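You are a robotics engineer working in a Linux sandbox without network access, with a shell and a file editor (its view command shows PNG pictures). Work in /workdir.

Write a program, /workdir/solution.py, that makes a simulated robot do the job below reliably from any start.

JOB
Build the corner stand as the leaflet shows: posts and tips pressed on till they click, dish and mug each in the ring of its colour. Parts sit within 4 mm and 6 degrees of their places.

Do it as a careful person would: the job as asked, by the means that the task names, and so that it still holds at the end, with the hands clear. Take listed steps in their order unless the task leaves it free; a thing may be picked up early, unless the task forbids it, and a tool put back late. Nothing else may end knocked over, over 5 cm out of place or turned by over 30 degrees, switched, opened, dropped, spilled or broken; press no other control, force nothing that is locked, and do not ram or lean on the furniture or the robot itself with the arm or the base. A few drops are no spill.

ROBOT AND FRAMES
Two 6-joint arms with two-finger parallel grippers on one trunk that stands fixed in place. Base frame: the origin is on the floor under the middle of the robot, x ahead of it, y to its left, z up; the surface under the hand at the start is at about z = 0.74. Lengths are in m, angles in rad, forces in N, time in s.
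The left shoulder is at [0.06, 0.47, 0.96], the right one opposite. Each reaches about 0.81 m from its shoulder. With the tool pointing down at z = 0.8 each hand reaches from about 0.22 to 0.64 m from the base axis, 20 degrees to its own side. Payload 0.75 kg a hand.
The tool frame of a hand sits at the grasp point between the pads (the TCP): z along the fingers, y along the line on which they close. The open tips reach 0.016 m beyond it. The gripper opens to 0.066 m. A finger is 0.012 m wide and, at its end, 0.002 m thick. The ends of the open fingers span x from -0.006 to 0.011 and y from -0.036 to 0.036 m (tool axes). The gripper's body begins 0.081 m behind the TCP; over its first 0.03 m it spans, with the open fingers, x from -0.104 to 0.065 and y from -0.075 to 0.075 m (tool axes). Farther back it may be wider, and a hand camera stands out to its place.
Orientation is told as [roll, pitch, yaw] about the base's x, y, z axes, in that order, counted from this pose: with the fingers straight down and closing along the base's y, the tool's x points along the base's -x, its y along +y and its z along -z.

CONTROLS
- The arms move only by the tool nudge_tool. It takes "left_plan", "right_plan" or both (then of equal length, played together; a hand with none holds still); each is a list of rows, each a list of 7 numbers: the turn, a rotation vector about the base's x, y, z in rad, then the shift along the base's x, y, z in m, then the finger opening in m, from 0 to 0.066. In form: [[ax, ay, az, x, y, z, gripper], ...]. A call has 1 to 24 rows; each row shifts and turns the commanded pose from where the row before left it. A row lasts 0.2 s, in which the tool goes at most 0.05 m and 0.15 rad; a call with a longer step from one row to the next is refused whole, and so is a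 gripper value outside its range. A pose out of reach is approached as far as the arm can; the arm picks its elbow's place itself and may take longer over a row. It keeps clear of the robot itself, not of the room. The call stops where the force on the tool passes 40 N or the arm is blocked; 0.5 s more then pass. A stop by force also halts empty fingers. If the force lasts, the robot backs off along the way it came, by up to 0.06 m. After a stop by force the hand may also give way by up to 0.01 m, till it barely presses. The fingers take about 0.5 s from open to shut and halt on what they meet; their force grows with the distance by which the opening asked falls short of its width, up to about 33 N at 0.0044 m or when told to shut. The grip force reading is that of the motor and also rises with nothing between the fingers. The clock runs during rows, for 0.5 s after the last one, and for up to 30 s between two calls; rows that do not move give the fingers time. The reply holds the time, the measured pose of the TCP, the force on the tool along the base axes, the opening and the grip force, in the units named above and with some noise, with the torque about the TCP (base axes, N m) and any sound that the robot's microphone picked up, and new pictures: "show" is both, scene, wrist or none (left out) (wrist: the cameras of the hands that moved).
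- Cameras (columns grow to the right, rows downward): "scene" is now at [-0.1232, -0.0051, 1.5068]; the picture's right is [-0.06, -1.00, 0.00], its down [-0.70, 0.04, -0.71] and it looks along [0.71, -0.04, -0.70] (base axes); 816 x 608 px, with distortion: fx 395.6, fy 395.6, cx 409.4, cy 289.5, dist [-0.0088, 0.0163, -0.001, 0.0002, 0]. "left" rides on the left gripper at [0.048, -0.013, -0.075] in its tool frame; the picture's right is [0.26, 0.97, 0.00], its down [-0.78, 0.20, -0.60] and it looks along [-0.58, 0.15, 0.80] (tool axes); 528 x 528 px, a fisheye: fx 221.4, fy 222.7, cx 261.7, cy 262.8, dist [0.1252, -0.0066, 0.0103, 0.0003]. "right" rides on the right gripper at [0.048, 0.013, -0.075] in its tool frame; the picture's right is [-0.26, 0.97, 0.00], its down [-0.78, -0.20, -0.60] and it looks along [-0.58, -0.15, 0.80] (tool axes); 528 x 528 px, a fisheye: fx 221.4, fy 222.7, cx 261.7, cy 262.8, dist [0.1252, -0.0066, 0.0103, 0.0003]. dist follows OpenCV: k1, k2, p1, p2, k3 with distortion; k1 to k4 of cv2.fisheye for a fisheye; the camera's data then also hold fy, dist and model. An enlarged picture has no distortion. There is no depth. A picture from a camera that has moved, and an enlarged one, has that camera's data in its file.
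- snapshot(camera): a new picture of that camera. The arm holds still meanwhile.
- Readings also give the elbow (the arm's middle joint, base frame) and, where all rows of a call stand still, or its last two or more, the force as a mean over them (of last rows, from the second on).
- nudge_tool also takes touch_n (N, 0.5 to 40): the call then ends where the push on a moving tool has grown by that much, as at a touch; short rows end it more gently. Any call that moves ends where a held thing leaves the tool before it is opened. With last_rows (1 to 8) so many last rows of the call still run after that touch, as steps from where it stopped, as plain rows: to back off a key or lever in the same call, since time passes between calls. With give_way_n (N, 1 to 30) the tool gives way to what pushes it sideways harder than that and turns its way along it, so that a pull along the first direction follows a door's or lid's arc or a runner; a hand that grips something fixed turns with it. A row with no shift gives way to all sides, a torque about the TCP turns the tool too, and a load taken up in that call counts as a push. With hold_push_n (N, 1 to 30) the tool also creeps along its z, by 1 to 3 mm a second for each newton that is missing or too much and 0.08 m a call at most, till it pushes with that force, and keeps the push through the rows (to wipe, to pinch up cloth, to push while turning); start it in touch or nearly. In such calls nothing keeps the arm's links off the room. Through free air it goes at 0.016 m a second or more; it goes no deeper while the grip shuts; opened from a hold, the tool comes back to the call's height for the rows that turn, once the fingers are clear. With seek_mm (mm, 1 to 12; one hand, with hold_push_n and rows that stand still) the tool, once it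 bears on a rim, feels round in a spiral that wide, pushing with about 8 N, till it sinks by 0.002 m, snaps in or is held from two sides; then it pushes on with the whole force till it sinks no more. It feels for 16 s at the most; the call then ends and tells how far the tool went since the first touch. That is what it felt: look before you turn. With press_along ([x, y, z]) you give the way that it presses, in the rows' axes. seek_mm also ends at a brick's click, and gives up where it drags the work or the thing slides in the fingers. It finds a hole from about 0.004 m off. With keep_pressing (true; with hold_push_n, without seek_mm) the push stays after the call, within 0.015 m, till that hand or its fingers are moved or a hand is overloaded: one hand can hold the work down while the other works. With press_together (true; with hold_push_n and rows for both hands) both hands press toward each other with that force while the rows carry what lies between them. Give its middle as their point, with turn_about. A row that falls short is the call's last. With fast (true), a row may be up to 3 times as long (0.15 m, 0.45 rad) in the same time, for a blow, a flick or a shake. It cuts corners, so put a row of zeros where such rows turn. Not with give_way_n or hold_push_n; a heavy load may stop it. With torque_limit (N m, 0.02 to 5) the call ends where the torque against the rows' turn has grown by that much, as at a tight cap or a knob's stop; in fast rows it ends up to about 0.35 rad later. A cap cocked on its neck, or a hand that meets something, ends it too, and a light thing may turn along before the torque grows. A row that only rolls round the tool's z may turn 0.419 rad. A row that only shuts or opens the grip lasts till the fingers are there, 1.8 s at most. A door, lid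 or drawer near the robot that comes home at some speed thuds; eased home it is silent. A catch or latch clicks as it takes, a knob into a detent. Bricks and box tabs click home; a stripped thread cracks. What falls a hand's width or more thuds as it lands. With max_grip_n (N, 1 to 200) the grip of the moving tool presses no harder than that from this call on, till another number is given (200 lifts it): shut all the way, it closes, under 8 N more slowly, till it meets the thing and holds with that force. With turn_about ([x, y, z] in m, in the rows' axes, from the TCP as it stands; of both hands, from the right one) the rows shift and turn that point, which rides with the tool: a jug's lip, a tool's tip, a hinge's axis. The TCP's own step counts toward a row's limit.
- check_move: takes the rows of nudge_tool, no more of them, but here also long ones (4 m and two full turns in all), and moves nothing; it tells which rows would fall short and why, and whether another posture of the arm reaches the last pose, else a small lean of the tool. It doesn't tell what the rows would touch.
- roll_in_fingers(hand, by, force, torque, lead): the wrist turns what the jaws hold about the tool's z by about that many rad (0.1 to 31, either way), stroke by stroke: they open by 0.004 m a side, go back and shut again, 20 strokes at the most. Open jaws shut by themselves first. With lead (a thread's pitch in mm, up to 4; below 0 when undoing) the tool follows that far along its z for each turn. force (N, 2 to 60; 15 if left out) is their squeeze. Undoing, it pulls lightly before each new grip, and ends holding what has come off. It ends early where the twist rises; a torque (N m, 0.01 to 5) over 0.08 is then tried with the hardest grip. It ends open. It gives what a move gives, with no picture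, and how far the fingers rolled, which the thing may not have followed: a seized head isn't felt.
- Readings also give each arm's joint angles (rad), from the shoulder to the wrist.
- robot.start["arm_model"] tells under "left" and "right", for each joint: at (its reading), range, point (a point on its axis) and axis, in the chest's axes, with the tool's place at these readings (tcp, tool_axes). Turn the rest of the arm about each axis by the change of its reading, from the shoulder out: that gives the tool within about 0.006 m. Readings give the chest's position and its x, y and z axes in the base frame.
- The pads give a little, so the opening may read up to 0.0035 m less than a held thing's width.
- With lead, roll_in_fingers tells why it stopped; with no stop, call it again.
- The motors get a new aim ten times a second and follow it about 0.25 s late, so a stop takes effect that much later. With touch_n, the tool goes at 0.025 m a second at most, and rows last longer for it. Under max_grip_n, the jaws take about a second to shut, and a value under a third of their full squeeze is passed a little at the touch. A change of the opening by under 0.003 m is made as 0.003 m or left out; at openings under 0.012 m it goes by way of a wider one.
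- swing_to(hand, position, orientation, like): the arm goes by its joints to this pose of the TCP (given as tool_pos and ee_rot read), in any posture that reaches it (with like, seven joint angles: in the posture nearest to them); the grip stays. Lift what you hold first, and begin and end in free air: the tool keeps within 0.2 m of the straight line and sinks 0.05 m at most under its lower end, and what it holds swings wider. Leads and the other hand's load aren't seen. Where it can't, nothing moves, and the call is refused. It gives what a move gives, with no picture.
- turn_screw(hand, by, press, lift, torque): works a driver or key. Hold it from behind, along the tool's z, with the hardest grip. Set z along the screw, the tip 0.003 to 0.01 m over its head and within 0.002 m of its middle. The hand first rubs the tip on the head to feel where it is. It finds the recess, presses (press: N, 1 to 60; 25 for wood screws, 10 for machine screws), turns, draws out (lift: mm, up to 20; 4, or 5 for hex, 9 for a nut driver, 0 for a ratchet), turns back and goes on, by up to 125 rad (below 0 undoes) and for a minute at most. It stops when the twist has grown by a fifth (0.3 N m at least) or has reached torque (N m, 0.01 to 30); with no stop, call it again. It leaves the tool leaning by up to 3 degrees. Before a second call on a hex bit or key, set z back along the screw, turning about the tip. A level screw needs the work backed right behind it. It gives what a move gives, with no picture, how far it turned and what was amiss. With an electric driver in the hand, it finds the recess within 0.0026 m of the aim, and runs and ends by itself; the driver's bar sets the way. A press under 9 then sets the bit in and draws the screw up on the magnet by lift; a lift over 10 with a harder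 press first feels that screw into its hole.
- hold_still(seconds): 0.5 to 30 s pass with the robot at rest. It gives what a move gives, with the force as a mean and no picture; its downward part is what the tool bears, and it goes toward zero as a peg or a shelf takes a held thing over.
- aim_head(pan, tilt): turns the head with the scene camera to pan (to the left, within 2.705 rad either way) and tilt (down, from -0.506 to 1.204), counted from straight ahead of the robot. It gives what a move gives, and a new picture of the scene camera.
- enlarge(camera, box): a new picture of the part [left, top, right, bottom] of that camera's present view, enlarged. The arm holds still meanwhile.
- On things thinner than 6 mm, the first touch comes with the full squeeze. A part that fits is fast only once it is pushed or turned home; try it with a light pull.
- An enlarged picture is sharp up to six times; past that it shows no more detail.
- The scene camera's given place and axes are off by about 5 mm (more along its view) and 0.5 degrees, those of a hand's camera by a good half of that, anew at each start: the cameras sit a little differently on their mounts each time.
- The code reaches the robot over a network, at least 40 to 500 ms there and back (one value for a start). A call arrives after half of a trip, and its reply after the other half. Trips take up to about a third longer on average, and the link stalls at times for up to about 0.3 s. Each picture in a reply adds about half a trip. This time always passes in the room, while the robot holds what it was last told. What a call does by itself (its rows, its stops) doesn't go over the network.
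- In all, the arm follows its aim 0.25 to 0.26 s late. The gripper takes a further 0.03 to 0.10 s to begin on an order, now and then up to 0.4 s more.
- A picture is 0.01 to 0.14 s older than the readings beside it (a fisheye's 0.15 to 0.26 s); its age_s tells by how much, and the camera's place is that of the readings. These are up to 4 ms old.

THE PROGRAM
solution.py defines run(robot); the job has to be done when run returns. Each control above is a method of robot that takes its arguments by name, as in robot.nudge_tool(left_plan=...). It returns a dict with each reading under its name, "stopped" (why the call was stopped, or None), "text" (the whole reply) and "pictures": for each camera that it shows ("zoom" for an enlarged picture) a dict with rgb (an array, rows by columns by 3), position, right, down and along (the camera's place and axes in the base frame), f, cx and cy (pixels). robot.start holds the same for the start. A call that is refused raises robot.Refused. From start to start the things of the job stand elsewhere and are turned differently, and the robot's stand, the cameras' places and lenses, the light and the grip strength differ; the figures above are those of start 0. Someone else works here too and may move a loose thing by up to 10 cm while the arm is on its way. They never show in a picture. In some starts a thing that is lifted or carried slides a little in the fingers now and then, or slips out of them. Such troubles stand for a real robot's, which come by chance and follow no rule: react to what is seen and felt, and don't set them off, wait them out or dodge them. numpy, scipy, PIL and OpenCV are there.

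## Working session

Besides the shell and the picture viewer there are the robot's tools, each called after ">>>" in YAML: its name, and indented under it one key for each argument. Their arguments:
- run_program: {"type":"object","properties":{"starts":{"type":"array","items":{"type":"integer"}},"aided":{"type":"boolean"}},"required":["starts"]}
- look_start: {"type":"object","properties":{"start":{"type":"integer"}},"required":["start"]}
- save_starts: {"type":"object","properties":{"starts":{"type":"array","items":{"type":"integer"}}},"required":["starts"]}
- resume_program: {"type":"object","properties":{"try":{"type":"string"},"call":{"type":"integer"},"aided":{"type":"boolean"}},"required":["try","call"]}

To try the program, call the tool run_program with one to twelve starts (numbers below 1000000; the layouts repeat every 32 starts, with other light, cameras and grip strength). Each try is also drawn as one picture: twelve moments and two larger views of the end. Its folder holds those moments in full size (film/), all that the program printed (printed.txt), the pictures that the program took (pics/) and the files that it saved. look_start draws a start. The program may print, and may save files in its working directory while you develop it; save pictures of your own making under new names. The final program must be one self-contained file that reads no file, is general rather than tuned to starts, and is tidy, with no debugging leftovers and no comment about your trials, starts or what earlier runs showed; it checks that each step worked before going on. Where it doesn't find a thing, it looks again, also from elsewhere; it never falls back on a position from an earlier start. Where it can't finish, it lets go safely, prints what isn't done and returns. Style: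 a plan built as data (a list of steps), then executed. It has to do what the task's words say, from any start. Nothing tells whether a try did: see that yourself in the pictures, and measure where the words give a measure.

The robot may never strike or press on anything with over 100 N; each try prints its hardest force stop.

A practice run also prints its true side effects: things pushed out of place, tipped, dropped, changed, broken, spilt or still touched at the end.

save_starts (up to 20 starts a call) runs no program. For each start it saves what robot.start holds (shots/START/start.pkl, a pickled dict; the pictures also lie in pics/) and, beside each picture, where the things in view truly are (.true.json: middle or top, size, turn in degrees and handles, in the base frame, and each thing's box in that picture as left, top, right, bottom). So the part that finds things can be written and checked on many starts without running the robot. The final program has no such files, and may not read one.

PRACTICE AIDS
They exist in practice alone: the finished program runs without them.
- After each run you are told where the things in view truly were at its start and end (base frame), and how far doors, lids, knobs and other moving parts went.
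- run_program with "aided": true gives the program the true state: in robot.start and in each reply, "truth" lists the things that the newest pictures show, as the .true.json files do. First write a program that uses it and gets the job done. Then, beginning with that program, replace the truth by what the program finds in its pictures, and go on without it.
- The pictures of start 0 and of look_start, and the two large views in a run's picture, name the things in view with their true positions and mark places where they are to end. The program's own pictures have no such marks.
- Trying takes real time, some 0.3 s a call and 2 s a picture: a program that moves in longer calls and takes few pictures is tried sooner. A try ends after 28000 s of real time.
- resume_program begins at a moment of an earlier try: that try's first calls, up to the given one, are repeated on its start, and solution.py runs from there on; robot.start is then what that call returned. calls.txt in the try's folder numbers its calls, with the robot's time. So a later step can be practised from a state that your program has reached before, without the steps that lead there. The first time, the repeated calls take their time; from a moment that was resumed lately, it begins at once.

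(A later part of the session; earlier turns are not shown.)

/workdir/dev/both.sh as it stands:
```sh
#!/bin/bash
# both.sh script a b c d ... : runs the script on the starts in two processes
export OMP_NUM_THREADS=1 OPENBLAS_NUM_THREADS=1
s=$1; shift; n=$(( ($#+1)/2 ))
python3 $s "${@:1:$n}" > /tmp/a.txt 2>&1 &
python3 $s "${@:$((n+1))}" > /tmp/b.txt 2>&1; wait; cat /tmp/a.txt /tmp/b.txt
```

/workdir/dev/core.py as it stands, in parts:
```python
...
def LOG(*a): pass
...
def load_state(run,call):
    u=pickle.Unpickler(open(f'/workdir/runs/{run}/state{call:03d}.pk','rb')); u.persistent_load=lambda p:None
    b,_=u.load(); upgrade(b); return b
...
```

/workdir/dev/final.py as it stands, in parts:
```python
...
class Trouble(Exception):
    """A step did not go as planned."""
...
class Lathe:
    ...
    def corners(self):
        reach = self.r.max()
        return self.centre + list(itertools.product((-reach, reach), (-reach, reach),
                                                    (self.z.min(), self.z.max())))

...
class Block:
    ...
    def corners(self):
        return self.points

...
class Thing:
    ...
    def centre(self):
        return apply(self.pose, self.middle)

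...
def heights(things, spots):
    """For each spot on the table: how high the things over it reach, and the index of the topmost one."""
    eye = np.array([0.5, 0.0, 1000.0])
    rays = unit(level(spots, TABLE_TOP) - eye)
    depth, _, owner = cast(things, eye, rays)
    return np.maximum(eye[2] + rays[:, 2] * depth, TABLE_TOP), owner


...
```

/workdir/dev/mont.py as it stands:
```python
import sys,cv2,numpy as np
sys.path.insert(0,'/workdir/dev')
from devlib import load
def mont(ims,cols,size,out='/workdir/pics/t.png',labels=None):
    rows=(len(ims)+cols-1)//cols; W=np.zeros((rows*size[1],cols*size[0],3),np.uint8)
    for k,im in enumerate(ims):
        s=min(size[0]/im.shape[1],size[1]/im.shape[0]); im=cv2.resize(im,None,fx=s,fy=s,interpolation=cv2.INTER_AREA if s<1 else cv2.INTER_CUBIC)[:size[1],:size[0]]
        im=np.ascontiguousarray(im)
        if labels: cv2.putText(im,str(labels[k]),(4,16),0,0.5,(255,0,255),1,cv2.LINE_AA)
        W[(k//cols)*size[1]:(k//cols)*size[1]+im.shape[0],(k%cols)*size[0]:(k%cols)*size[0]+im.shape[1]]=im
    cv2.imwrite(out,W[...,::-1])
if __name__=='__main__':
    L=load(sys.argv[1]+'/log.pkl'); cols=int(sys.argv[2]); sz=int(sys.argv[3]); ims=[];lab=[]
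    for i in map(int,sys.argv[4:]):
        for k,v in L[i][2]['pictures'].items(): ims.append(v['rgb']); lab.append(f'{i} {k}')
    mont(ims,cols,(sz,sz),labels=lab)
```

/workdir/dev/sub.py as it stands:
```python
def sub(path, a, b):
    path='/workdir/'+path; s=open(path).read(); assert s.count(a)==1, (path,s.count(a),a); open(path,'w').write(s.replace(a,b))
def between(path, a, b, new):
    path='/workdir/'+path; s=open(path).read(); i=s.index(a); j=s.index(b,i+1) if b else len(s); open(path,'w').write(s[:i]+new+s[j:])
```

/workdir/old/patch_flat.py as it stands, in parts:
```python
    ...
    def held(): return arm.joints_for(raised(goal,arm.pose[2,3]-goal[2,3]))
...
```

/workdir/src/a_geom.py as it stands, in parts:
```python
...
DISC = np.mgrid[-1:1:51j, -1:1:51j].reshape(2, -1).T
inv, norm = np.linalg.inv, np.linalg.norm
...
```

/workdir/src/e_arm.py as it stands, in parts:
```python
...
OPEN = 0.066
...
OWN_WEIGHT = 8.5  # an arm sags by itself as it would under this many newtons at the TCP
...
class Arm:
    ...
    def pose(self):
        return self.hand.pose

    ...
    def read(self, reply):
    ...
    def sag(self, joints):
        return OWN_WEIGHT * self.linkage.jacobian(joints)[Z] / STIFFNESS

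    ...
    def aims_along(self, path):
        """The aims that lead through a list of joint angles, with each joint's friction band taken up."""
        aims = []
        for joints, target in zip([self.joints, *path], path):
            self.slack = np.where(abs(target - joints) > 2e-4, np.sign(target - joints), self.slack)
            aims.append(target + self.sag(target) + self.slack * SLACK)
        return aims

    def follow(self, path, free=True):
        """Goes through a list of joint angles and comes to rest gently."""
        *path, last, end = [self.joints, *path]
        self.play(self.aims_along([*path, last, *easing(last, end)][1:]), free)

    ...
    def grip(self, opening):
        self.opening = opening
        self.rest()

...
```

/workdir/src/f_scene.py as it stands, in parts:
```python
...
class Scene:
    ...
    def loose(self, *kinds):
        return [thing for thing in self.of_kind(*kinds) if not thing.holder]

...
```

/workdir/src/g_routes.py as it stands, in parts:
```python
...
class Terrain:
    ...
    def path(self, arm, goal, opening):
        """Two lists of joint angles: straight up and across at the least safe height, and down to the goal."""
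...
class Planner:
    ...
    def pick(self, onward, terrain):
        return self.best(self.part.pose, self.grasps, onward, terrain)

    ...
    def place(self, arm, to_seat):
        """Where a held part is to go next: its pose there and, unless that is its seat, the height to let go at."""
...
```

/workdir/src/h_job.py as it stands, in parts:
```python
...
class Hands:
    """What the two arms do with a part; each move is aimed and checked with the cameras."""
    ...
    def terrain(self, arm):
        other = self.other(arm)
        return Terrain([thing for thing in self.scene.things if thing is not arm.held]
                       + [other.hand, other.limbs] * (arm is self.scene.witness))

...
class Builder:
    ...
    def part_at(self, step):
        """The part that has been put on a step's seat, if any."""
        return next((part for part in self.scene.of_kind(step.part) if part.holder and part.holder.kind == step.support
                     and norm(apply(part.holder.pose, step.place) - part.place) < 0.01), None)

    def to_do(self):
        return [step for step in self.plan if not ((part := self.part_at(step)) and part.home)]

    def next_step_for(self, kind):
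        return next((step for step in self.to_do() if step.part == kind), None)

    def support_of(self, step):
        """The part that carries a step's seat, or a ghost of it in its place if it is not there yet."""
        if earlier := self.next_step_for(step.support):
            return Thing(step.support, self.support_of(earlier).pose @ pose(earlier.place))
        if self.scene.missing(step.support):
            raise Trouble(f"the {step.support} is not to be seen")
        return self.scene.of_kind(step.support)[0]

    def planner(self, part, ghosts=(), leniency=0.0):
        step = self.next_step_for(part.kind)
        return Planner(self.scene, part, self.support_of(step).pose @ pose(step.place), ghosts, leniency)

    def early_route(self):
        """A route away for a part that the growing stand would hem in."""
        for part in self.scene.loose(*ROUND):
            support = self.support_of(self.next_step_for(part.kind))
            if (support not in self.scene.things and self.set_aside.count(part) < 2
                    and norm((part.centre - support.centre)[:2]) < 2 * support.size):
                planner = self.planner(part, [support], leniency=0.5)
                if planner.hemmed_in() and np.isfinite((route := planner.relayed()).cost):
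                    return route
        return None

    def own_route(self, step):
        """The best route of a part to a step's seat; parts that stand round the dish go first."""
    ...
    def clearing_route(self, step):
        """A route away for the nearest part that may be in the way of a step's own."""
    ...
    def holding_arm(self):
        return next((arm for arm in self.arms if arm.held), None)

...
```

```bash
cd /workdir; cat > dev/t60.py <<'EOF'
"""someone moves the part that is about to be fetched: is there still a route?"""
import sys,time,re; sys.path.insert(0,'/workdir/dev')
from core import *
import core
for run in sys.argv[1:]:
    rng=np.random.default_rng(int(re.findall(r'\d+',run)[-1])); out=[]; n=0
    for f in sorted(glob.glob(f'/workdir/runs/{run}/state*.pk'),key=lambda f:int(re.findall(r'\d+',f)[-1]))[1:]:
        call=int(re.findall(r'\d+',f)[-1]); b=load_state(run,call); td=b.to_do()
        if not td or b.holding_arm() or b.part_at(td[0]): continue
        step=td[0]
        def route():
            try: return b.early_route() or b.own_route(step) or b.clearing_route(step)
            except Trouble as t: return None
        if step.part=='post' and not b.early_route(): continue
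        r=route()
        if not r or r.part.kind=='post': continue
        part=r.part; P0=part.pose; others=[t for t in b.scene.things if t is not part]; z0=part.corners[:,2].min(); k=0
        for _ in range(40):
            a=rng.uniform(0,7); part.pose=pose(rng.uniform(.03,.1)*np.array([np.cos(a),np.sin(a),0]))@P0
            spots=part.centre[:2]+(part.size+.005)*DISC; spots=spots[norm(spots-part.centre[:2],axis=1)<(part.size*(.75 if part.kind in ROUND else .7)+.005)]
            h=heights(others,spots)[0]
            if np.ptp(h)>.002 or abs(h.mean()-z0)>.004: continue
            n+=1; k+=1; r=route()
            if not r or r.cost>25: out.append('%d %s%s->%s %s'%(call,part.kind,P0[:2,3].round(2),part.place[:2].round(3),r and round(r.cost)))
            if k==3: break
    print(run,n,*out,sep=' | ',flush=True)
EOF
timeout 570 bash dev/both.sh dev/t60.py 047_start1019 047_start2019 047_start2030 047_start2042 047_start2046 047_start2050 040_start2022 040_start2027 040_start2047 038_start12 038_start13 038_start17; cat /tmp/a.txt /tmp/b.txt | tail -12
```

```text
047_start1019 | 22
047_start2019 | 29 | 801 mug[ 0.7  -0.07]->[ 0.756 -0.06 ] None
047_start2030 | 15
047_start2042 | 17 | 679 tip[ 0.58 -0.05]->[ 0.64  -0.012] None | 679 tip[ 0.58 -0.05]->[0.584 0.002] None | 679 tip[ 0.58 -0.05]->[0.603 0.022] None | 765 mug[ 0.74 -0.19]->[ 0.762 -0.16 ] None | 765 mug[ 0.74 -0.19]->[ 0.823 -0.173] None
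047_start2046 | 26
047_start2050 | 23
040_start2022 | 21
040_start2027 | 23 | 666 tip[ 0.62 -0.09]->[ 0.623 -0.033] None
040_start2047 | 21 | 256 dish[ 0.67 -0.22]->[ 0.761 -0.19 ] None
038_start12 | 22 | 259 dish[ 0.69 -0.23]->[ 0.759 -0.187] None | 259 dish[ 0.69 -0.23]->[ 0.769 -0.178] None
038_start13 | 25
038_start17 | 19
047_start1019 | 22
047_start2019 | 29 | 801 mug[ 0.7  -0.07]->[ 0.756 -0.06 ] None
047_start2030 | 15
047_start2042 | 17 | 679 tip[ 0.58 -0.05]->[ 0.64  -0.012] None | 679 tip[ 0.58 -0.05]->[0.584 0.002] None | 679 tip[ 0.58 -0.05]->[0.603 0.022] None | 765 mug[ 0.74 -0.19]->[ 0.762 -0.16 ] None | 765 mug[ 0.74 -0.19]->[ 0.823 -0.173] None
047_start2046 | 26
047_start2050 | 23
040_start2022 | 21
040_start2027 | 23 | 666 tip[ 0.62 -0.09]->[ 0.623 -0.033] None
040_start2047 | 21 | 256 dish[ 0.67 -0.22]->[ 0.761 -0.19 ] None
038_start12 | 22 | 259 dish[ 0.69 -0.23]->[ 0.759 -0.187] None | 259 dish[ 0.69 -0.23]->[ 0.769 -0.178] None
038_start13 | 25
038_start17 | 19
```

```bash
cd /workdir
cat > dev/t61.py <<'EOF'
import sys,time; sys.path.insert(0,'/workdir/dev')
from core import *
import core
cases=[('047_start2078',97,'tip',(0.637,0.017)),('047_start2042',679,'tip',(0.64,-0.012)),('047_start2042',679,'tip',(0.584,0.002)),('047_start2042',679,'tip',(0.603,0.022)),('040_start2027',666,'tip',(0.623,-0.033)),
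 ('047_start2019',801,'mug',(0.756,-0.06)),('047_start2042',765,'mug',(0.762,-0.16)),('040_start2047',256,'dish',(0.761,-0.19)),('038_start12',259,'dish',(0.759,-0.187))]
for run,call,kind,xy in cases:
    b=load_state(run,call); part=min(b.scene.loose(kind),key=lambda t:norm(t.place[:2]-xy)); part.pose=pose(np.r_[xy,part.place[2]]); out=[]
    for len_ in(0.8,1.0):
        P=b.planner(part,leniency=len_); r=P.pick(dict.fromkeys(P.arms,P.grasps.cost),P.now); out.append('%.1f %s'%(r.cost,r.arm.name[0]))
    print(run,kind,xy,'dist R %.3f L %.3f'%(norm(np.array(xy)-(.06,-.47)),norm(np.array(xy)-(.06,.47))),out)
EOF
python3 dev/t61.py; grep -n "HOLDS" -A4 src/g_routes.py | head -8
```

```text
047_start2078 tip (0.637, 0.017) dist R 0.755 L 0.734 ['4.8 l', '4.4 l']
047_start2042 tip (0.64, -0.012) dist R 0.739 L 0.754 ['inf l', 'inf l']
047_start2042 tip (0.584, 0.002) dist R 0.705 L 0.703 ['inf l', 'inf l']
047_start2042 tip (0.603, 0.022) dist R 0.733 L 0.704 ['inf l', 'inf l']
040_start2027 tip (0.623, -0.033) dist R 0.713 L 0.755 ['inf l', 'inf l']
047_start2019 mug (0.756, -0.06) dist R 0.808 L 0.875 ['inf l', 'inf l']
047_start2042 mug (0.762, -0.16) dist R 0.767 L 0.943 ['inf l', 'inf l']
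040_start2047 dish (0.761, -0.19) dist R 0.755 L 0.963 ['inf l', 'inf l']
038_start12 dish (0.759, -0.187) dist R 0.754 L 0.959 ['inf l', 'inf l']
9:HOLDS = {"post": [(0.018, 0, 0.068, 0.002, 0.0), (0.018, 0, 0.068, 0.011, 0.5)],
10-         "tip": [(0.02, 0, 0.016, 0.009, 0.0), (0.02, 0, 0.014, 0.011, 0.5)],
11-         "dish": [(0.056, 0, 0.016, 0.009, 0.5), (WALL, 0.0265, 0.016, 0.009, 0.0), (WALL, -0.0265, 0.016, 0.009, 0.0)],
12-         "mug": [(0.048, 0, 0.052, 0.002, 0.0), (0.048, 0, 0.06, 0.011, 0.8)]}
13-RELAY_COST = 5.0
--
46:    for width, aside, height, depth, cost in HOLDS.get(kind, ()):
47-        leans = np.arange(-3.1, 3.15, 0.1) if kind in ("post", "tip") else np.arange(-0.3, 1.0 if aside else 1.5, 0.05)
```

```bash
cd /workdir; cat > /tmp/e3.py <<'EOF'
import sys; sys.path.insert(0,'/workdir/dev')
from sub import *
J='src/h_job.py'
sub(J,"""        for part in self.scene.loose(*ROUND):
            support = self.support_of(self.next_step_for(part.kind))""","""        for leniency, part in itertools.product((0.5, 0.9), self.scene.loose(*ROUND)):
            support = self.support_of(self.next_step_for(part.kind))""")
sub(J,"planner = self.planner(part, [support], leniency=0.5)","planner = self.planner(part, [support], leniency)")
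EOF
python3 /tmp/e3.py; cp dev/patch.py old/patch_flat.py; cat > dev/patch.py <<'EOF'
# dev only: lets the held part fall now and then, to try out the recovery
MOVES_PER_STEP=7
_rng=None; _drops=[]; _seen=set()
def _travel(self,arm,goal):
    global _rng
    if _rng is None: _rng=np.random.default_rng(int(abs(self.scene.head.pose[:3,3]).sum()*1e7))
    legs=self.terrain(arm).path(arm,goal,arm.gap if arm.held else arm.opening)
    if arm.held and len(_drops)<4:
        key=(arm.held.kind,sum(t.home for t in self.scene.things))
        if key not in _seen and _rng.random()<{'post':.22,'tip':.33,'dish':.45,'mug':.3}.get(arm.held.kind,.2):
            k=max(1,int(len(legs[0])*_rng.uniform(.15,.75))); arm.follow(legs[0][:k]); _drops.append(key); _seen.add(key)
            LOG('DROP',arm.held.kind,arm.held.place.round(3)); arm.grip(min(arm.gap+.012,OPEN)); arm.grip(0.0); raise Trouble('test drop of the '+arm.held.kind)
        _seen.add(key)
    for leg in legs: arm.follow(leg)
Hands.travel=_travel
EOF
echo '{"dump":1,"patch":1}' > dev/cfg.json; python3 - <<'EOF'
import sys; sys.path.insert(0,'/workdir/dev')
import core
from core import *
exec(open('/workdir/dev/patch.py').read(),core.__dict__)
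b=load_state('047_start2078',97); r=b.early_route(); print(r and (r.cost,r.part.place))
a=b.arms[0]; print(a.sag(a.joints), a.aims_along([a.joints+.1]))
EOF
rm -rf runs/0[0-2]*/look*.pk runs/03[0-6]*/look*.pk
```

```text
(np.float64(11.297233202937463), array([0.6373, 0.0173, 0.74  ]))
[-0.     -0.0088 -0.0025  0.0107  0.0096  0.    ] [array([-0.8956, -0.6682,  1.8826,  0.9791,  1.387 , -2.5987])]
```

```bash
cd /workdir; ls; cat dev/cfg.json; cat dev/patch.py; cat solution.py | head -40; wc -l src/*.py
```

```text
dev
old
pics
runs
shots
solution.py
src
start0
{"dump":1,"patch":1}
# dev only: lets the held part fall now and then, to try out the recovery
MOVES_PER_STEP=7
_rng=None; _drops=[]; _seen=set()
def _travel(self,arm,goal):
    global _rng
    if _rng is None: _rng=np.random.default_rng(int(abs(self.scene.head.pose[:3,3]).sum()*1e7))
    legs=self.terrain(arm).path(arm,goal,arm.gap if arm.held else arm.opening)
    if arm.held and len(_drops)<4:
        key=(arm.held.kind,sum(t.home for t in self.scene.things))
        if key not in _seen and _rng.random()<{'post':.22,'tip':.33,'dish':.45,'mug':.3}.get(arm.held.kind,.2):
            k=max(1,int(len(legs[0])*_rng.uniform(.15,.75))); arm.follow(legs[0][:k]); _drops.append(key); _seen.add(key)
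            LOG('DROP',arm.held.kind,arm.held.place.round(3)); arm.grip(min(arm.gap+.012,OPEN)); arm.grip(0.0); raise Trouble('test drop of the '+arm.held.kind)
        _seen.add(key)
    for leg in legs: arm.follow(leg)
Hands.travel=_travel
import sys
sys.path.insert(0, '/workdir/dev')
import runner


def run(robot):
    runner.run(robot)
    96 src/a_geom.py
   190 src/b_solids.py
   119 src/c_shapes.py
   328 src/d_vision.py
   252 src/e_arm.py
   362 src/f_scene.py
   264 src/g_routes.py
   486 src/h_job.py
  2097 total
```

>>> run_program:
  starts: [4001,4004,4008,4011,4014,4018,4021,4025]
  aided: true

```text
start 4001: the program ran to its end; ended at 1634 s after 1024 calls; force stops 0; side effects: none; picture: runs/048_start4001/film.png
truly, at the start (base frame, m): marble stand base middle [0.416, 0.098, 0.756], turned -92.0 degrees; soap shelf middle [0.345, 0.3, 0.759], turned -90.0 degrees; mug shelf middle [0.515, 0.301, 0.758], turned -90.0 degrees; round soap dish middle [0.644, -0.239, 0.752], turned -125.0 degrees; tooth mug middle [0.541, -0.179, 0.782], turned -33.0 degrees; bamboo post middle [0.475, -0.125, 0.792], turned -92.0 degrees; bamboo post middle [0.473, -0.18, 0.792], turned -92.0 degrees; bamboo post middle [0.472, -0.235, 0.792], turned -92.0 degrees; bamboo post middle [0.41, -0.123, 0.792], turned -92.0 degrees; bamboo post middle [0.408, -0.178, 0.792], turned -92.0 degrees; bamboo post middle [0.407, -0.233, 0.792], turned -92.0 degrees; post tip middle [0.39, -0.049, 0.751], turned -67.0 degrees; post tip middle [0.296, -0.057, 0.751], turned 66.0 degrees; post tip middle [0.364, -0.195, 0.756], turned 75.0 degrees; black shelf tray middle [0.43, 0.301, 0.745], turned -90.0 degrees; black post tray middle [0.438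, -0.179, 0.747], turned -92.0 degrees
truly, at the end (base frame, m): marble stand base middle [0.416, 0.098, 0.756], turned -92.0 degrees; soap shelf middle [0.415, 0.098, 0.86], turned -92.0 degrees; mug shelf middle [0.415, 0.097, 0.96], turned -92.0 degrees; round soap dish middle [0.421, 0.103, 0.871], turned -80.0 degrees; tooth mug middle [0.42, 0.102, 0.999], turned -81.0 degrees; bamboo post middle [0.365, 0.155, 0.807], turned 11.0 degrees; bamboo post middle [0.47, 0.043, 0.807], turned -126.0 degrees; bamboo post middle [0.364, 0.155, 0.909], turned -107.0 degrees; bamboo post middle [0.47, 0.043, 0.909], turned 41.0 degrees; post tip middle [0.469, 0.042, 0.975], turned 4.0 degrees; post tip middle [0.472, 0.151, 0.975], turned 97.0 degrees; post tip middle [0.363, 0.155, 0.975], turned 161.0 degrees; black shelf tray middle [0.43, 0.301, 0.745], turned -90.0 degrees
Trouble: test drop of the post
Trouble: test drop of the dish
Trouble: test drop of the tip
Trouble: test drop of the mug
The stand is built.

start 4004: the program ran to its end; ended at 1959 s after 744 calls; force stops 0; side effects: none; picture: runs/048_start4004/film.png
truly, at the start (base frame, m): marble stand base middle [0.448, 0.189, 0.756], turned -88.0 degrees; soap shelf middle [0.366, 0.397, 0.759], turned -90.0 degrees; mug shelf middle [0.536, 0.398, 0.758], turned -90.0 degrees; round soap dish middle [0.563, -0.017, 0.757], turned -90.0 degrees; tooth mug middle [0.563, -0.103, 0.782], turned -90.0 degrees; bamboo post middle [0.48, -0.005, 0.792], turned -90.0 degrees; bamboo post middle [0.48, -0.06, 0.792], turned -90.0 degrees; bamboo post middle [0.48, -0.115, 0.792], turned -90.0 degrees; bamboo post middle [0.415, -0.005, 0.792], turned -90.0 degrees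; bamboo post middle [0.415, -0.06, 0.792], turned -90.0 degrees; bamboo post middle [0.415, -0.115, 0.792], turned -90.0 degrees; post tip middle [0.3, 0.054, 0.751], turned -54.0 degrees; post tip middle [0.482, 0.062, 0.751], turned 176.0 degrees; post tip middle [0.319, 0.004, 0.756], turned -92.0 degrees; black post tray middle [0.445, -0.06, 0.747], turned -90.0 degrees; black shelf tray middle [0.451, 0.397, 0.745], turned -90.0 degrees
truly, at the end (base frame, m): marble stand base middle [0.448, 0.189, 0.756], turned -87.0 degrees; soap shelf middle [0.428, 0.283, 0.768], turned -104.0 degrees; mug shelf middle [0.536, 0.398, 0.758], turned -90.0 degrees; round soap dish middle [0.563, -0.017, 0.757], turned -90.0 degrees; tooth mug middle [0.563, -0.103, 0.782], turned -90.0 degrees; bamboo post middle [0.501, 0.248, 0.807], turned -42.0 degrees; bamboo post middle [0.392, 0.242, 0.807], turned 86.0 degrees; bamboo post middle [0.48, -0.115, 0.792], turned -90.0 degrees; bamboo post middle [0.506, 0.139, 0.807], turned -11.0 degrees; bamboo post middle [0.415, -0.06, 0.792], turned -90.0 degrees; bamboo post middle [0.415, -0.115, 0.792], turned -90.0 degrees; post tip middle [0.3, 0.054, 0.751], turned -54.0 degrees; post tip middle [0.311, -0.052, 0.756], turned 176.0 degrees; post tip middle [0.319, 0.004, 0.756], turned -92.0 degrees; black shelf tray middle [0.451, 0.397, 0.745], turned -90.0 degrees
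Trouble: test drop of the post
Trouble: test drop of the soap shelf
Trouble: no loose soap shelf is to be seen
Trouble: no loose soap shelf is to be seen
Trouble: no loose soap shelf is to be seen
Trouble: no loose soap shelf is to be seen
Trouble: no loose soap shelf is to be seen
Trouble: no loose soap shelf is to be seen
Not done: soap shelf on the base, dish on the soap shelf, post on the soap shelf, post on the soap shelf, post on the soap shelf, mug shelf on the soap shelf, tip on the mug shelf, tip on the mug shelf, tip on the mug shelf, mug on the mug shelf

start 4008: the program ran to its end; ended at 2741 s after 1310 calls; force stops 0; side effects: none; picture: runs/048_start4008/film.png
truly, at the start (base frame, m): marble stand base middle [0.417, 0.054, 0.756], turned -96.0 degrees; soap shelf middle [0.364, 0.27, 0.759], turned -93.0 degrees; mug shelf middle [0.534, 0.26, 0.758], turned -93.0 degrees; round soap dish middle [0.563, -0.167, 0.757], turned -90.0 degrees; tooth mug middle [0.676, -0.285, 0.777], turned -78.0 degrees; bamboo post middle [0.48, -0.155, 0.792], turned -90.0 degrees; bamboo post middle [0.48, -0.21, 0.792], turned -90.0 degrees; bamboo post middle [0.48, -0.265, 0.792], turned -90.0 degrees; bamboo post middle [0.415, -0.155, 0.792], turned -90.0 degrees; bamboo post middle [0.415, -0.21, 0.792], turned -90.0 degrees; bamboo post middle [0.415, -0.265, 0.792], turned -90.0 degrees; post tip middle [0.408, -0.091, 0.751], turned 91.0 degrees; post tip middle [0.288, -0.154, 0.756], turned -40.0 degrees; post tip middle [0.348, -0.145, 0.756], turned -29.0 degrees; black post tray middle [0.445, -0.21, 0.747], turned -90.0 degrees; black shelf tray middle [0.449, 0.265, 0.745], turned -93.0 degrees
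truly, at the end (base frame, m): marble stand base middle [0.417, 0.054, 0.756], turned -96.0 degrees; soap shelf middle [0.417, 0.053, 0.86], turned -96.0 degrees; mug shelf middle [0.417, 0.053, 0.96], turned -96.0 degrees; round soap dish middle [0.424, 0.06, 0.871], turned -110.0 degrees; tooth mug middle [0.651, -0.34, 0.777], turned -78.0 degrees; bamboo post middle [0.467, -0.005, 0.807], turned -125.0 degrees; bamboo post middle [0.37, 0.115, 0.807], turned -154.0 degrees; bamboo post middle [0.467, -0.005, 0.909], turned -125.0 degrees; bamboo post middle [0.37, 0.114, 0.909], turned 174.0 degrees; post tip middle [0.468, -0.005, 0.975], turned 138.0 degrees; post tip middle [0.478, 0.103, 0.975], turned -2.0 degrees; black shelf tray middle [0.449, 0.265, 0.745], turned -93.0 degrees
Trouble: test drop of the soap shelf
Trouble: test drop of the mug shelf
Trouble: test drop of the tip
Trouble: the tip is another way round
Trouble: the tip is another way round
Trouble: no arm can take a tip to its seat
Trouble: no arm can take a tip to its seat
Trouble: no arm can take a tip to its seat
Trouble: the right camera does not show the things near it where expected
Trouble: the right camera does not show the tip where expected
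Trouble: the left camera does not show the tip where expected
Trouble: no arm can take a tip to its seat
Not done: tip on the mug shelf, mug on the mug shelf

start 4011: the program ran to its end; ended at 1104 s after 557 calls; force stops 0; side effects: none; picture: runs/048_start4011/film.png
truly, at the start (base frame, m): marble stand base middle [0.458, 0.042, 0.756], turned -76.0 degrees; soap shelf middle [0.416, 0.256, 0.759], turned -92.0 degrees; mug shelf middle [0.586, 0.251, 0.758], turned -92.0 degrees; round soap dish middle [0.585, -0.163, 0.757], turned -102.0 degrees; tooth mug middle [0.613, -0.253, 0.782], turned -90.0 degrees; bamboo post middle [0.53, -0.155, 0.792], turned -90.0 degrees; bamboo post middle [0.53, -0.21, 0.792], turned -90.0 degrees; bamboo post middle [0.53, -0.265, 0.792], turned -90.0 degrees; bamboo post middle [0.465, -0.155, 0.792], turned -90.0 degrees; bamboo post middle [0.465, -0.21, 0.792], turned -90.0 degrees; bamboo post middle [0.465, -0.265, 0.792], turned -90.0 degrees; post tip middle [0.444, -0.087, 0.751], turned 39.0 degrees; post tip middle [0.346, -0.185, 0.756], turned 102.0 degrees; post tip middle [0.626, -0.086, 0.751], turned -68.0 degrees; black post tray middle [0.495, -0.21, 0.747], turned -90.0 degrees; black shelf tray middle [0.501, 0.253, 0.745], turned -92.0 degrees
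truly, at the end (base frame, m): marble stand base middle [0.458, 0.041, 0.756], turned -77.0 degrees; soap shelf middle [0.458, 0.041, 0.86], turned -77.0 degrees; mug shelf middle [0.586, 0.251, 0.758], turned -92.0 degrees; round soap dish middle [0.461, 0.048, 0.871], turned -47.0 degrees; tooth mug middle [0.358, 0.004, 0.777], turned -44.0 degrees; bamboo post middle [0.478, -0.161, 0.754], turned -51.0 degrees; bamboo post middle [0.5, 0.109, 0.807], turned -120.0 degrees; bamboo post middle [0.525, 0.003, 0.807], turned -170.0 degrees; bamboo post middle [0.394, 0.084, 0.807], turned -127.0 degrees; bamboo post middle [0.532, -0.192, 0.754], turned 116.0 degrees; bamboo post middle [0.499, 0.108, 0.909], turned -167.0 degrees; post tip middle [0.444, -0.087, 0.751], turned 39.0 degrees; post tip middle [0.344, -0.186, 0.756], turned 102.0 degrees; post tip middle [0.563, -0.094, 0.751], turned 42.0 degrees
Trouble: test drop of the post
Trouble: test drop of the dish
Trouble: test drop of the post
Trouble: test drop of the tip
Trouble: the tip is another way round
Trouble: the right camera does not show the tip where expected
Trouble: the right camera does not show the tip where expected
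Trouble: the right arm stopped: right hand out of reach, approached as far as the arm can
Not done: post on the soap shelf, post on the soap shelf, mug shelf on the soap shelf, tip on the mug shelf, tip on the mug shelf, tip on the mug shelf, mug on the mug shelf

start 4014: the program ran to its end; ended at 1907 s after 964 calls; force stops 0; side effects: none; picture: runs/048_start4014/film.png
truly, at the start (base frame, m): marble stand base middle [0.457, 0.048, 0.756], turned -96.0 degrees; soap shelf middle [0.34, 0.24, 0.759], turned -86.0 degrees; mug shelf middle [0.51, 0.251, 0.758], turned -86.0 degrees; round soap dish middle [0.563, -0.167, 0.757], turned -90.0 degrees; tooth mug middle [0.557, -0.278, 0.782], turned 93.0 degrees; bamboo post middle [0.48, -0.155, 0.792], turned -90.0 degrees; bamboo post middle [0.48, -0.21, 0.792], turned -90.0 degrees; bamboo post middle [0.48, -0.265, 0.792], turned -90.0 degrees; bamboo post middle [0.415, -0.155, 0.792], turned -90.0 degrees; bamboo post middle [0.415, -0.21, 0.792], turned -90.0 degrees; bamboo post middle [0.415, -0.265, 0.792], turned -90.0 degrees; post tip middle [0.3, -0.244, 0.756], turned 1.0 degrees; post tip middle [0.428, -0.106, 0.751], turned 126.0 degrees; post tip middle [0.57, -0.089, 0.751], turned 134.0 degrees; black post tray middle [0.445, -0.21, 0.747], turned -90.0 degrees; black shelf tray middle [0.425, 0.246, 0.745], turned -86.0 degrees
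truly, at the end (base frame, m): marble stand base middle [0.457, 0.048, 0.756], turned -96.0 degrees; soap shelf middle [0.457, 0.048, 0.86], turned -95.0 degrees; mug shelf middle [0.456, 0.047, 0.96], turned -96.0 degrees; round soap dish middle [0.465, 0.054, 0.871], turned 28.0 degrees; tooth mug middle [0.463, 0.054, 0.999], turned -153.0 degrees; bamboo post middle [0.409, 0.108, 0.909], turned 57.0 degrees; bamboo post middle [0.507, -0.01, 0.807], turned 39.0 degrees; bamboo post middle [0.41, 0.109, 0.807], turned -158.0 degrees; bamboo post middle [0.508, -0.01, 0.909], turned 161.0 degrees; post tip middle [0.507, -0.011, 0.975], turned -154.0 degrees; post tip middle [0.518, 0.098, 0.975], turned 119.0 degrees; post tip middle [0.409, 0.108, 0.975], turned 111.0 degrees; black shelf tray middle [0.425, 0.246, 0.745], turned -86.0 degrees
Trouble: test drop of the post
Trouble: test drop of the post
Trouble: test drop of the dish
Trouble: the right camera does not show the dish where expected
Trouble: test drop of the post
The stand is built.

start 4018: the program ran to its end; ended at 522 s after 297 calls; force stops 0; side effects: cc post is still touched; picture: runs/048_start4018/film.png
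truly, at the start (base frame, m): marble stand base middle [0.499, -0.002, 0.756], turned -89.0 degrees; soap shelf middle [0.415, 0.221, 0.759], turned -90.0 degrees; mug shelf middle [0.585, 0.22, 0.758], turned -90.0 degrees; round soap dish middle [0.613, -0.217, 0.757], turned -90.0 degrees; tooth mug middle [0.613, -0.323, 0.782], turned 22.0 degrees; bamboo post middle [0.53, -0.205, 0.792], turned -90.0 degrees; bamboo post middle [0.53, -0.26, 0.792], turned -90.0 degrees; bamboo post middle [0.53, -0.315, 0.792], turned -90.0 degrees; bamboo post middle [0.465, -0.205, 0.792], turned -90.0 degrees; bamboo post middle [0.465, -0.26, 0.792], turned -90.0 degrees; bamboo post middle [0.465, -0.315, 0.792], turned -90.0 degrees; post tip middle [0.499, -0.142, 0.751], turned -61.0 degrees; post tip middle [0.435, -0.14, 0.751], turned 169.0 degrees; post tip middle [0.428, -0.201, 0.756], turned 35.0 degrees; black post tray middle [0.495, -0.26, 0.747], turned -90.0 degrees; black shelf tray middle [0.5, 0.22, 0.745], turned -90.0 degrees
truly, at the end (base frame, m): marble stand base middle [0.471, 0.024, 0.756], turned -106.0 degrees; soap shelf middle [0.415, 0.221, 0.759], turned -90.0 degrees; mug shelf middle [0.585, 0.22, 0.758], turned -90.0 degrees; round soap dish middle [0.612, -0.217, 0.757], turned -90.0 degrees; tooth mug middle [0.612, -0.323, 0.782], turned 22.0 degrees; bamboo post middle [0.51, -0.042, 0.807], turned -165.0 degrees; bamboo post middle [0.541, 0.063, 0.807], turned -151.0 degrees; bamboo post middle [0.436, 0.093, 0.808], turned 155.0 degrees; bamboo post middle [0.286, -0.545, 1.031], turned -14.0 degrees; bamboo post middle [0.464, -0.26, 0.792], turned -90.0 degrees; bamboo post middle [0.464, -0.315, 0.792], turned -90.0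 degrees; post tip middle [0.499, -0.142, 0.751], turned -61.0 degrees; post tip middle [0.435, -0.14, 0.751], turned 169.0 degrees; post tip middle [0.427, -0.201, 0.756], turned 35.0 degrees
Trouble: the right arm stopped: stopped in row 4 (right hand): the held thing left the tool; the commanded pose is now the measured one
Trouble: the right camera does not show the base where expected
Trouble: the right arm stopped: right hand out of reach, approached as far as the arm can
Trouble: there is no place for the post
Trouble: there is no place for the post
Trouble: there is no place for the post
Trouble: there is no place for the post
Trouble: there is no place for the post
Trouble: there is no place for the post
Trouble: there is no place for the post
Not done: post on the base, soap shelf on the base, dish on the soap shelf, post on the soap shelf, post on the soap shelf, post on the soap shelf, mug shelf on the soap shelf, tip on the mug shelf, tip on the mug shelf, tip on the mug shelf, mug on the mug shelf

start 4021: the program ran to its end; ended at 1905 s after 1083 calls; force stops 0; side effects: none; picture: runs/048_start4021/film.png
truly, at the start (base frame, m): marble stand base middle [0.456, 0.099, 0.756], turned -66.0 degrees; soap shelf middle [0.346, 0.317, 0.759], turned -92.0 degrees; mug shelf middle [0.515, 0.312, 0.758], turned -92.0 degrees; round soap dish middle [0.563, -0.117, 0.757], turned -90.0 degrees; tooth mug middle [0.545, -0.195, 0.782], turned 52.0 degrees; bamboo post middle [0.48, -0.105, 0.792], turned -90.0 degrees; bamboo post middle [0.48, -0.16, 0.792], turned -90.0 degrees; bamboo post middle [0.48, -0.215, 0.792], turned -90.0 degrees; bamboo post middle [0.415, -0.105, 0.792], turned -90.0 degrees; bamboo post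 middle [0.415, -0.16, 0.792], turned -90.0 degrees; bamboo post middle [0.415, -0.215, 0.792], turned -90.0 degrees; post tip middle [0.294, -0.041, 0.751], turned -44.0 degrees; post tip middle [0.308, -0.172, 0.756], turned 176.0 degrees; post tip middle [0.289, -0.228, 0.756], turned -149.0 degrees; black post tray middle [0.445, -0.16, 0.747], turned -90.0 degrees; black shelf tray middle [0.431, 0.314, 0.745], turned -92.0 degrees
truly, at the end (base frame, m): marble stand base middle [0.456, 0.099, 0.756], turned -66.0 degrees; soap shelf middle [0.456, 0.099, 0.86], turned -66.0 degrees; mug shelf middle [0.515, 0.312, 0.758], turned -92.0 degrees; round soap dish middle [0.458, 0.108, 0.871], turned -23.0 degrees; tooth mug middle [0.295, 0.019, 0.777], turned 97.0 degrees; bamboo post middle [0.484, 0.173, 0.807], turned -138.0 degrees; bamboo post middle [0.385, 0.128, 0.807], turned -121.0 degrees; bamboo post middle [0.658, 0.291, 0.787], turned 9.0 degrees; bamboo post middle [0.484, 0.172, 0.909], turned -144.0 degrees; bamboo post middle [0.528, 0.073, 0.909], turned 176.0 degrees; post tip middle [0.294, -0.041, 0.751], turned -44.0 degrees; post tip middle [0.308, -0.172, 0.756], turned 175.0 degrees; post tip middle [0.289, -0.228, 0.756], turned -149.0 degrees; black shelf tray middle [0.431, 0.314, 0.745], turned -92.0 degrees
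Trouble: test drop of the post
Trouble: the left camera does not show the post where expected
Trouble: the left camera does not show the post where expected
Trouble: no arm can take a post to its seat
Trouble: the post does not go down onto its seat
Trouble: the post does not go down onto its seat
Trouble: the post does not go down onto its seat
Trouble: the post does not go down onto its seat
Not done: post on the soap shelf, mug shelf on the soap shelf, tip on the mug shelf, tip on the mug shelf, tip on the mug shelf, mug on the mug shelf

start 4025: the program ran to its end; ended at 1492 s after 846 calls; force stops 0; side effects: none; picture: runs/048_start4025/film.png
truly, at the start (base frame, m): marble stand base middle [0.413, 0.169, 0.756], turned -101.0 degrees; soap shelf middle [0.354, 0.4, 0.759], turned -93.0 degrees; mug shelf middle [0.524, 0.393, 0.758], turned -93.0 degrees; round soap dish middle [0.563, -0.017, 0.757], turned -90.0 degrees; tooth mug middle [0.578, -0.107, 0.782], turned -91.0 degrees; bamboo post middle [0.48, -0.005, 0.792], turned -90.0 degrees; bamboo post middle [0.48, -0.06, 0.792], turned -90.0 degrees; bamboo post middle [0.48, -0.115, 0.792], turned -90.0 degrees; bamboo post middle [0.415, -0.005, 0.792], turned -90.0 degrees; bamboo post middle [0.415, -0.06, 0.792], turned -90.0 degrees; bamboo post middle [0.415, -0.115, 0.792], turned -90.0 degrees; post tip middle [0.288, -0.059, 0.756], turned 56.0 degrees; post tip middle [0.35, -0.119, 0.756], turned 136.0 degrees; post tip middle [0.431, 0.057, 0.751], turned -140.0 degrees; black post tray middle [0.445, -0.06, 0.747], turned -90.0 degrees
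truly, at the end (base frame, m): marble stand base middle [0.413, 0.17, 0.756], turned -101.0 degrees; soap shelf middle [0.413, 0.17, 0.86], turned -101.0 degrees; mug shelf middle [0.413, 0.17, 0.96], turned -101.0 degrees; round soap dish middle [0.421, 0.174, 0.871], turned -167.0 degrees; tooth mug middle [0.419, 0.176, 0.999], turned -11.0 degrees; bamboo post middle [0.478, 0.214, 0.807], turned -116.0 degrees; bamboo post middle [0.371, 0.235, 0.807], turned -175.0 degrees; bamboo post middle [0.371, 0.235, 0.909], turned 154.0 degrees; bamboo post middle [0.458, 0.107, 0.807], turned -72.0 degrees; bamboo post middle [0.479, 0.215, 0.909], turned -56.0 degrees; bamboo post middle [0.459, 0.108, 0.909], turned -104.0 degrees; post tip middle [0.479, 0.215, 0.975], turned 98.0 degrees; post tip middle [0.372, 0.235, 0.975], turned 169.0 degrees; post tip middle [0.458, 0.108, 0.975], turned -103.0 degrees; black shelf tray middle [0.439, 0.396, 0.745], turned -93.0 degrees
Trouble: test drop of the mug shelf
The stand is built.
```

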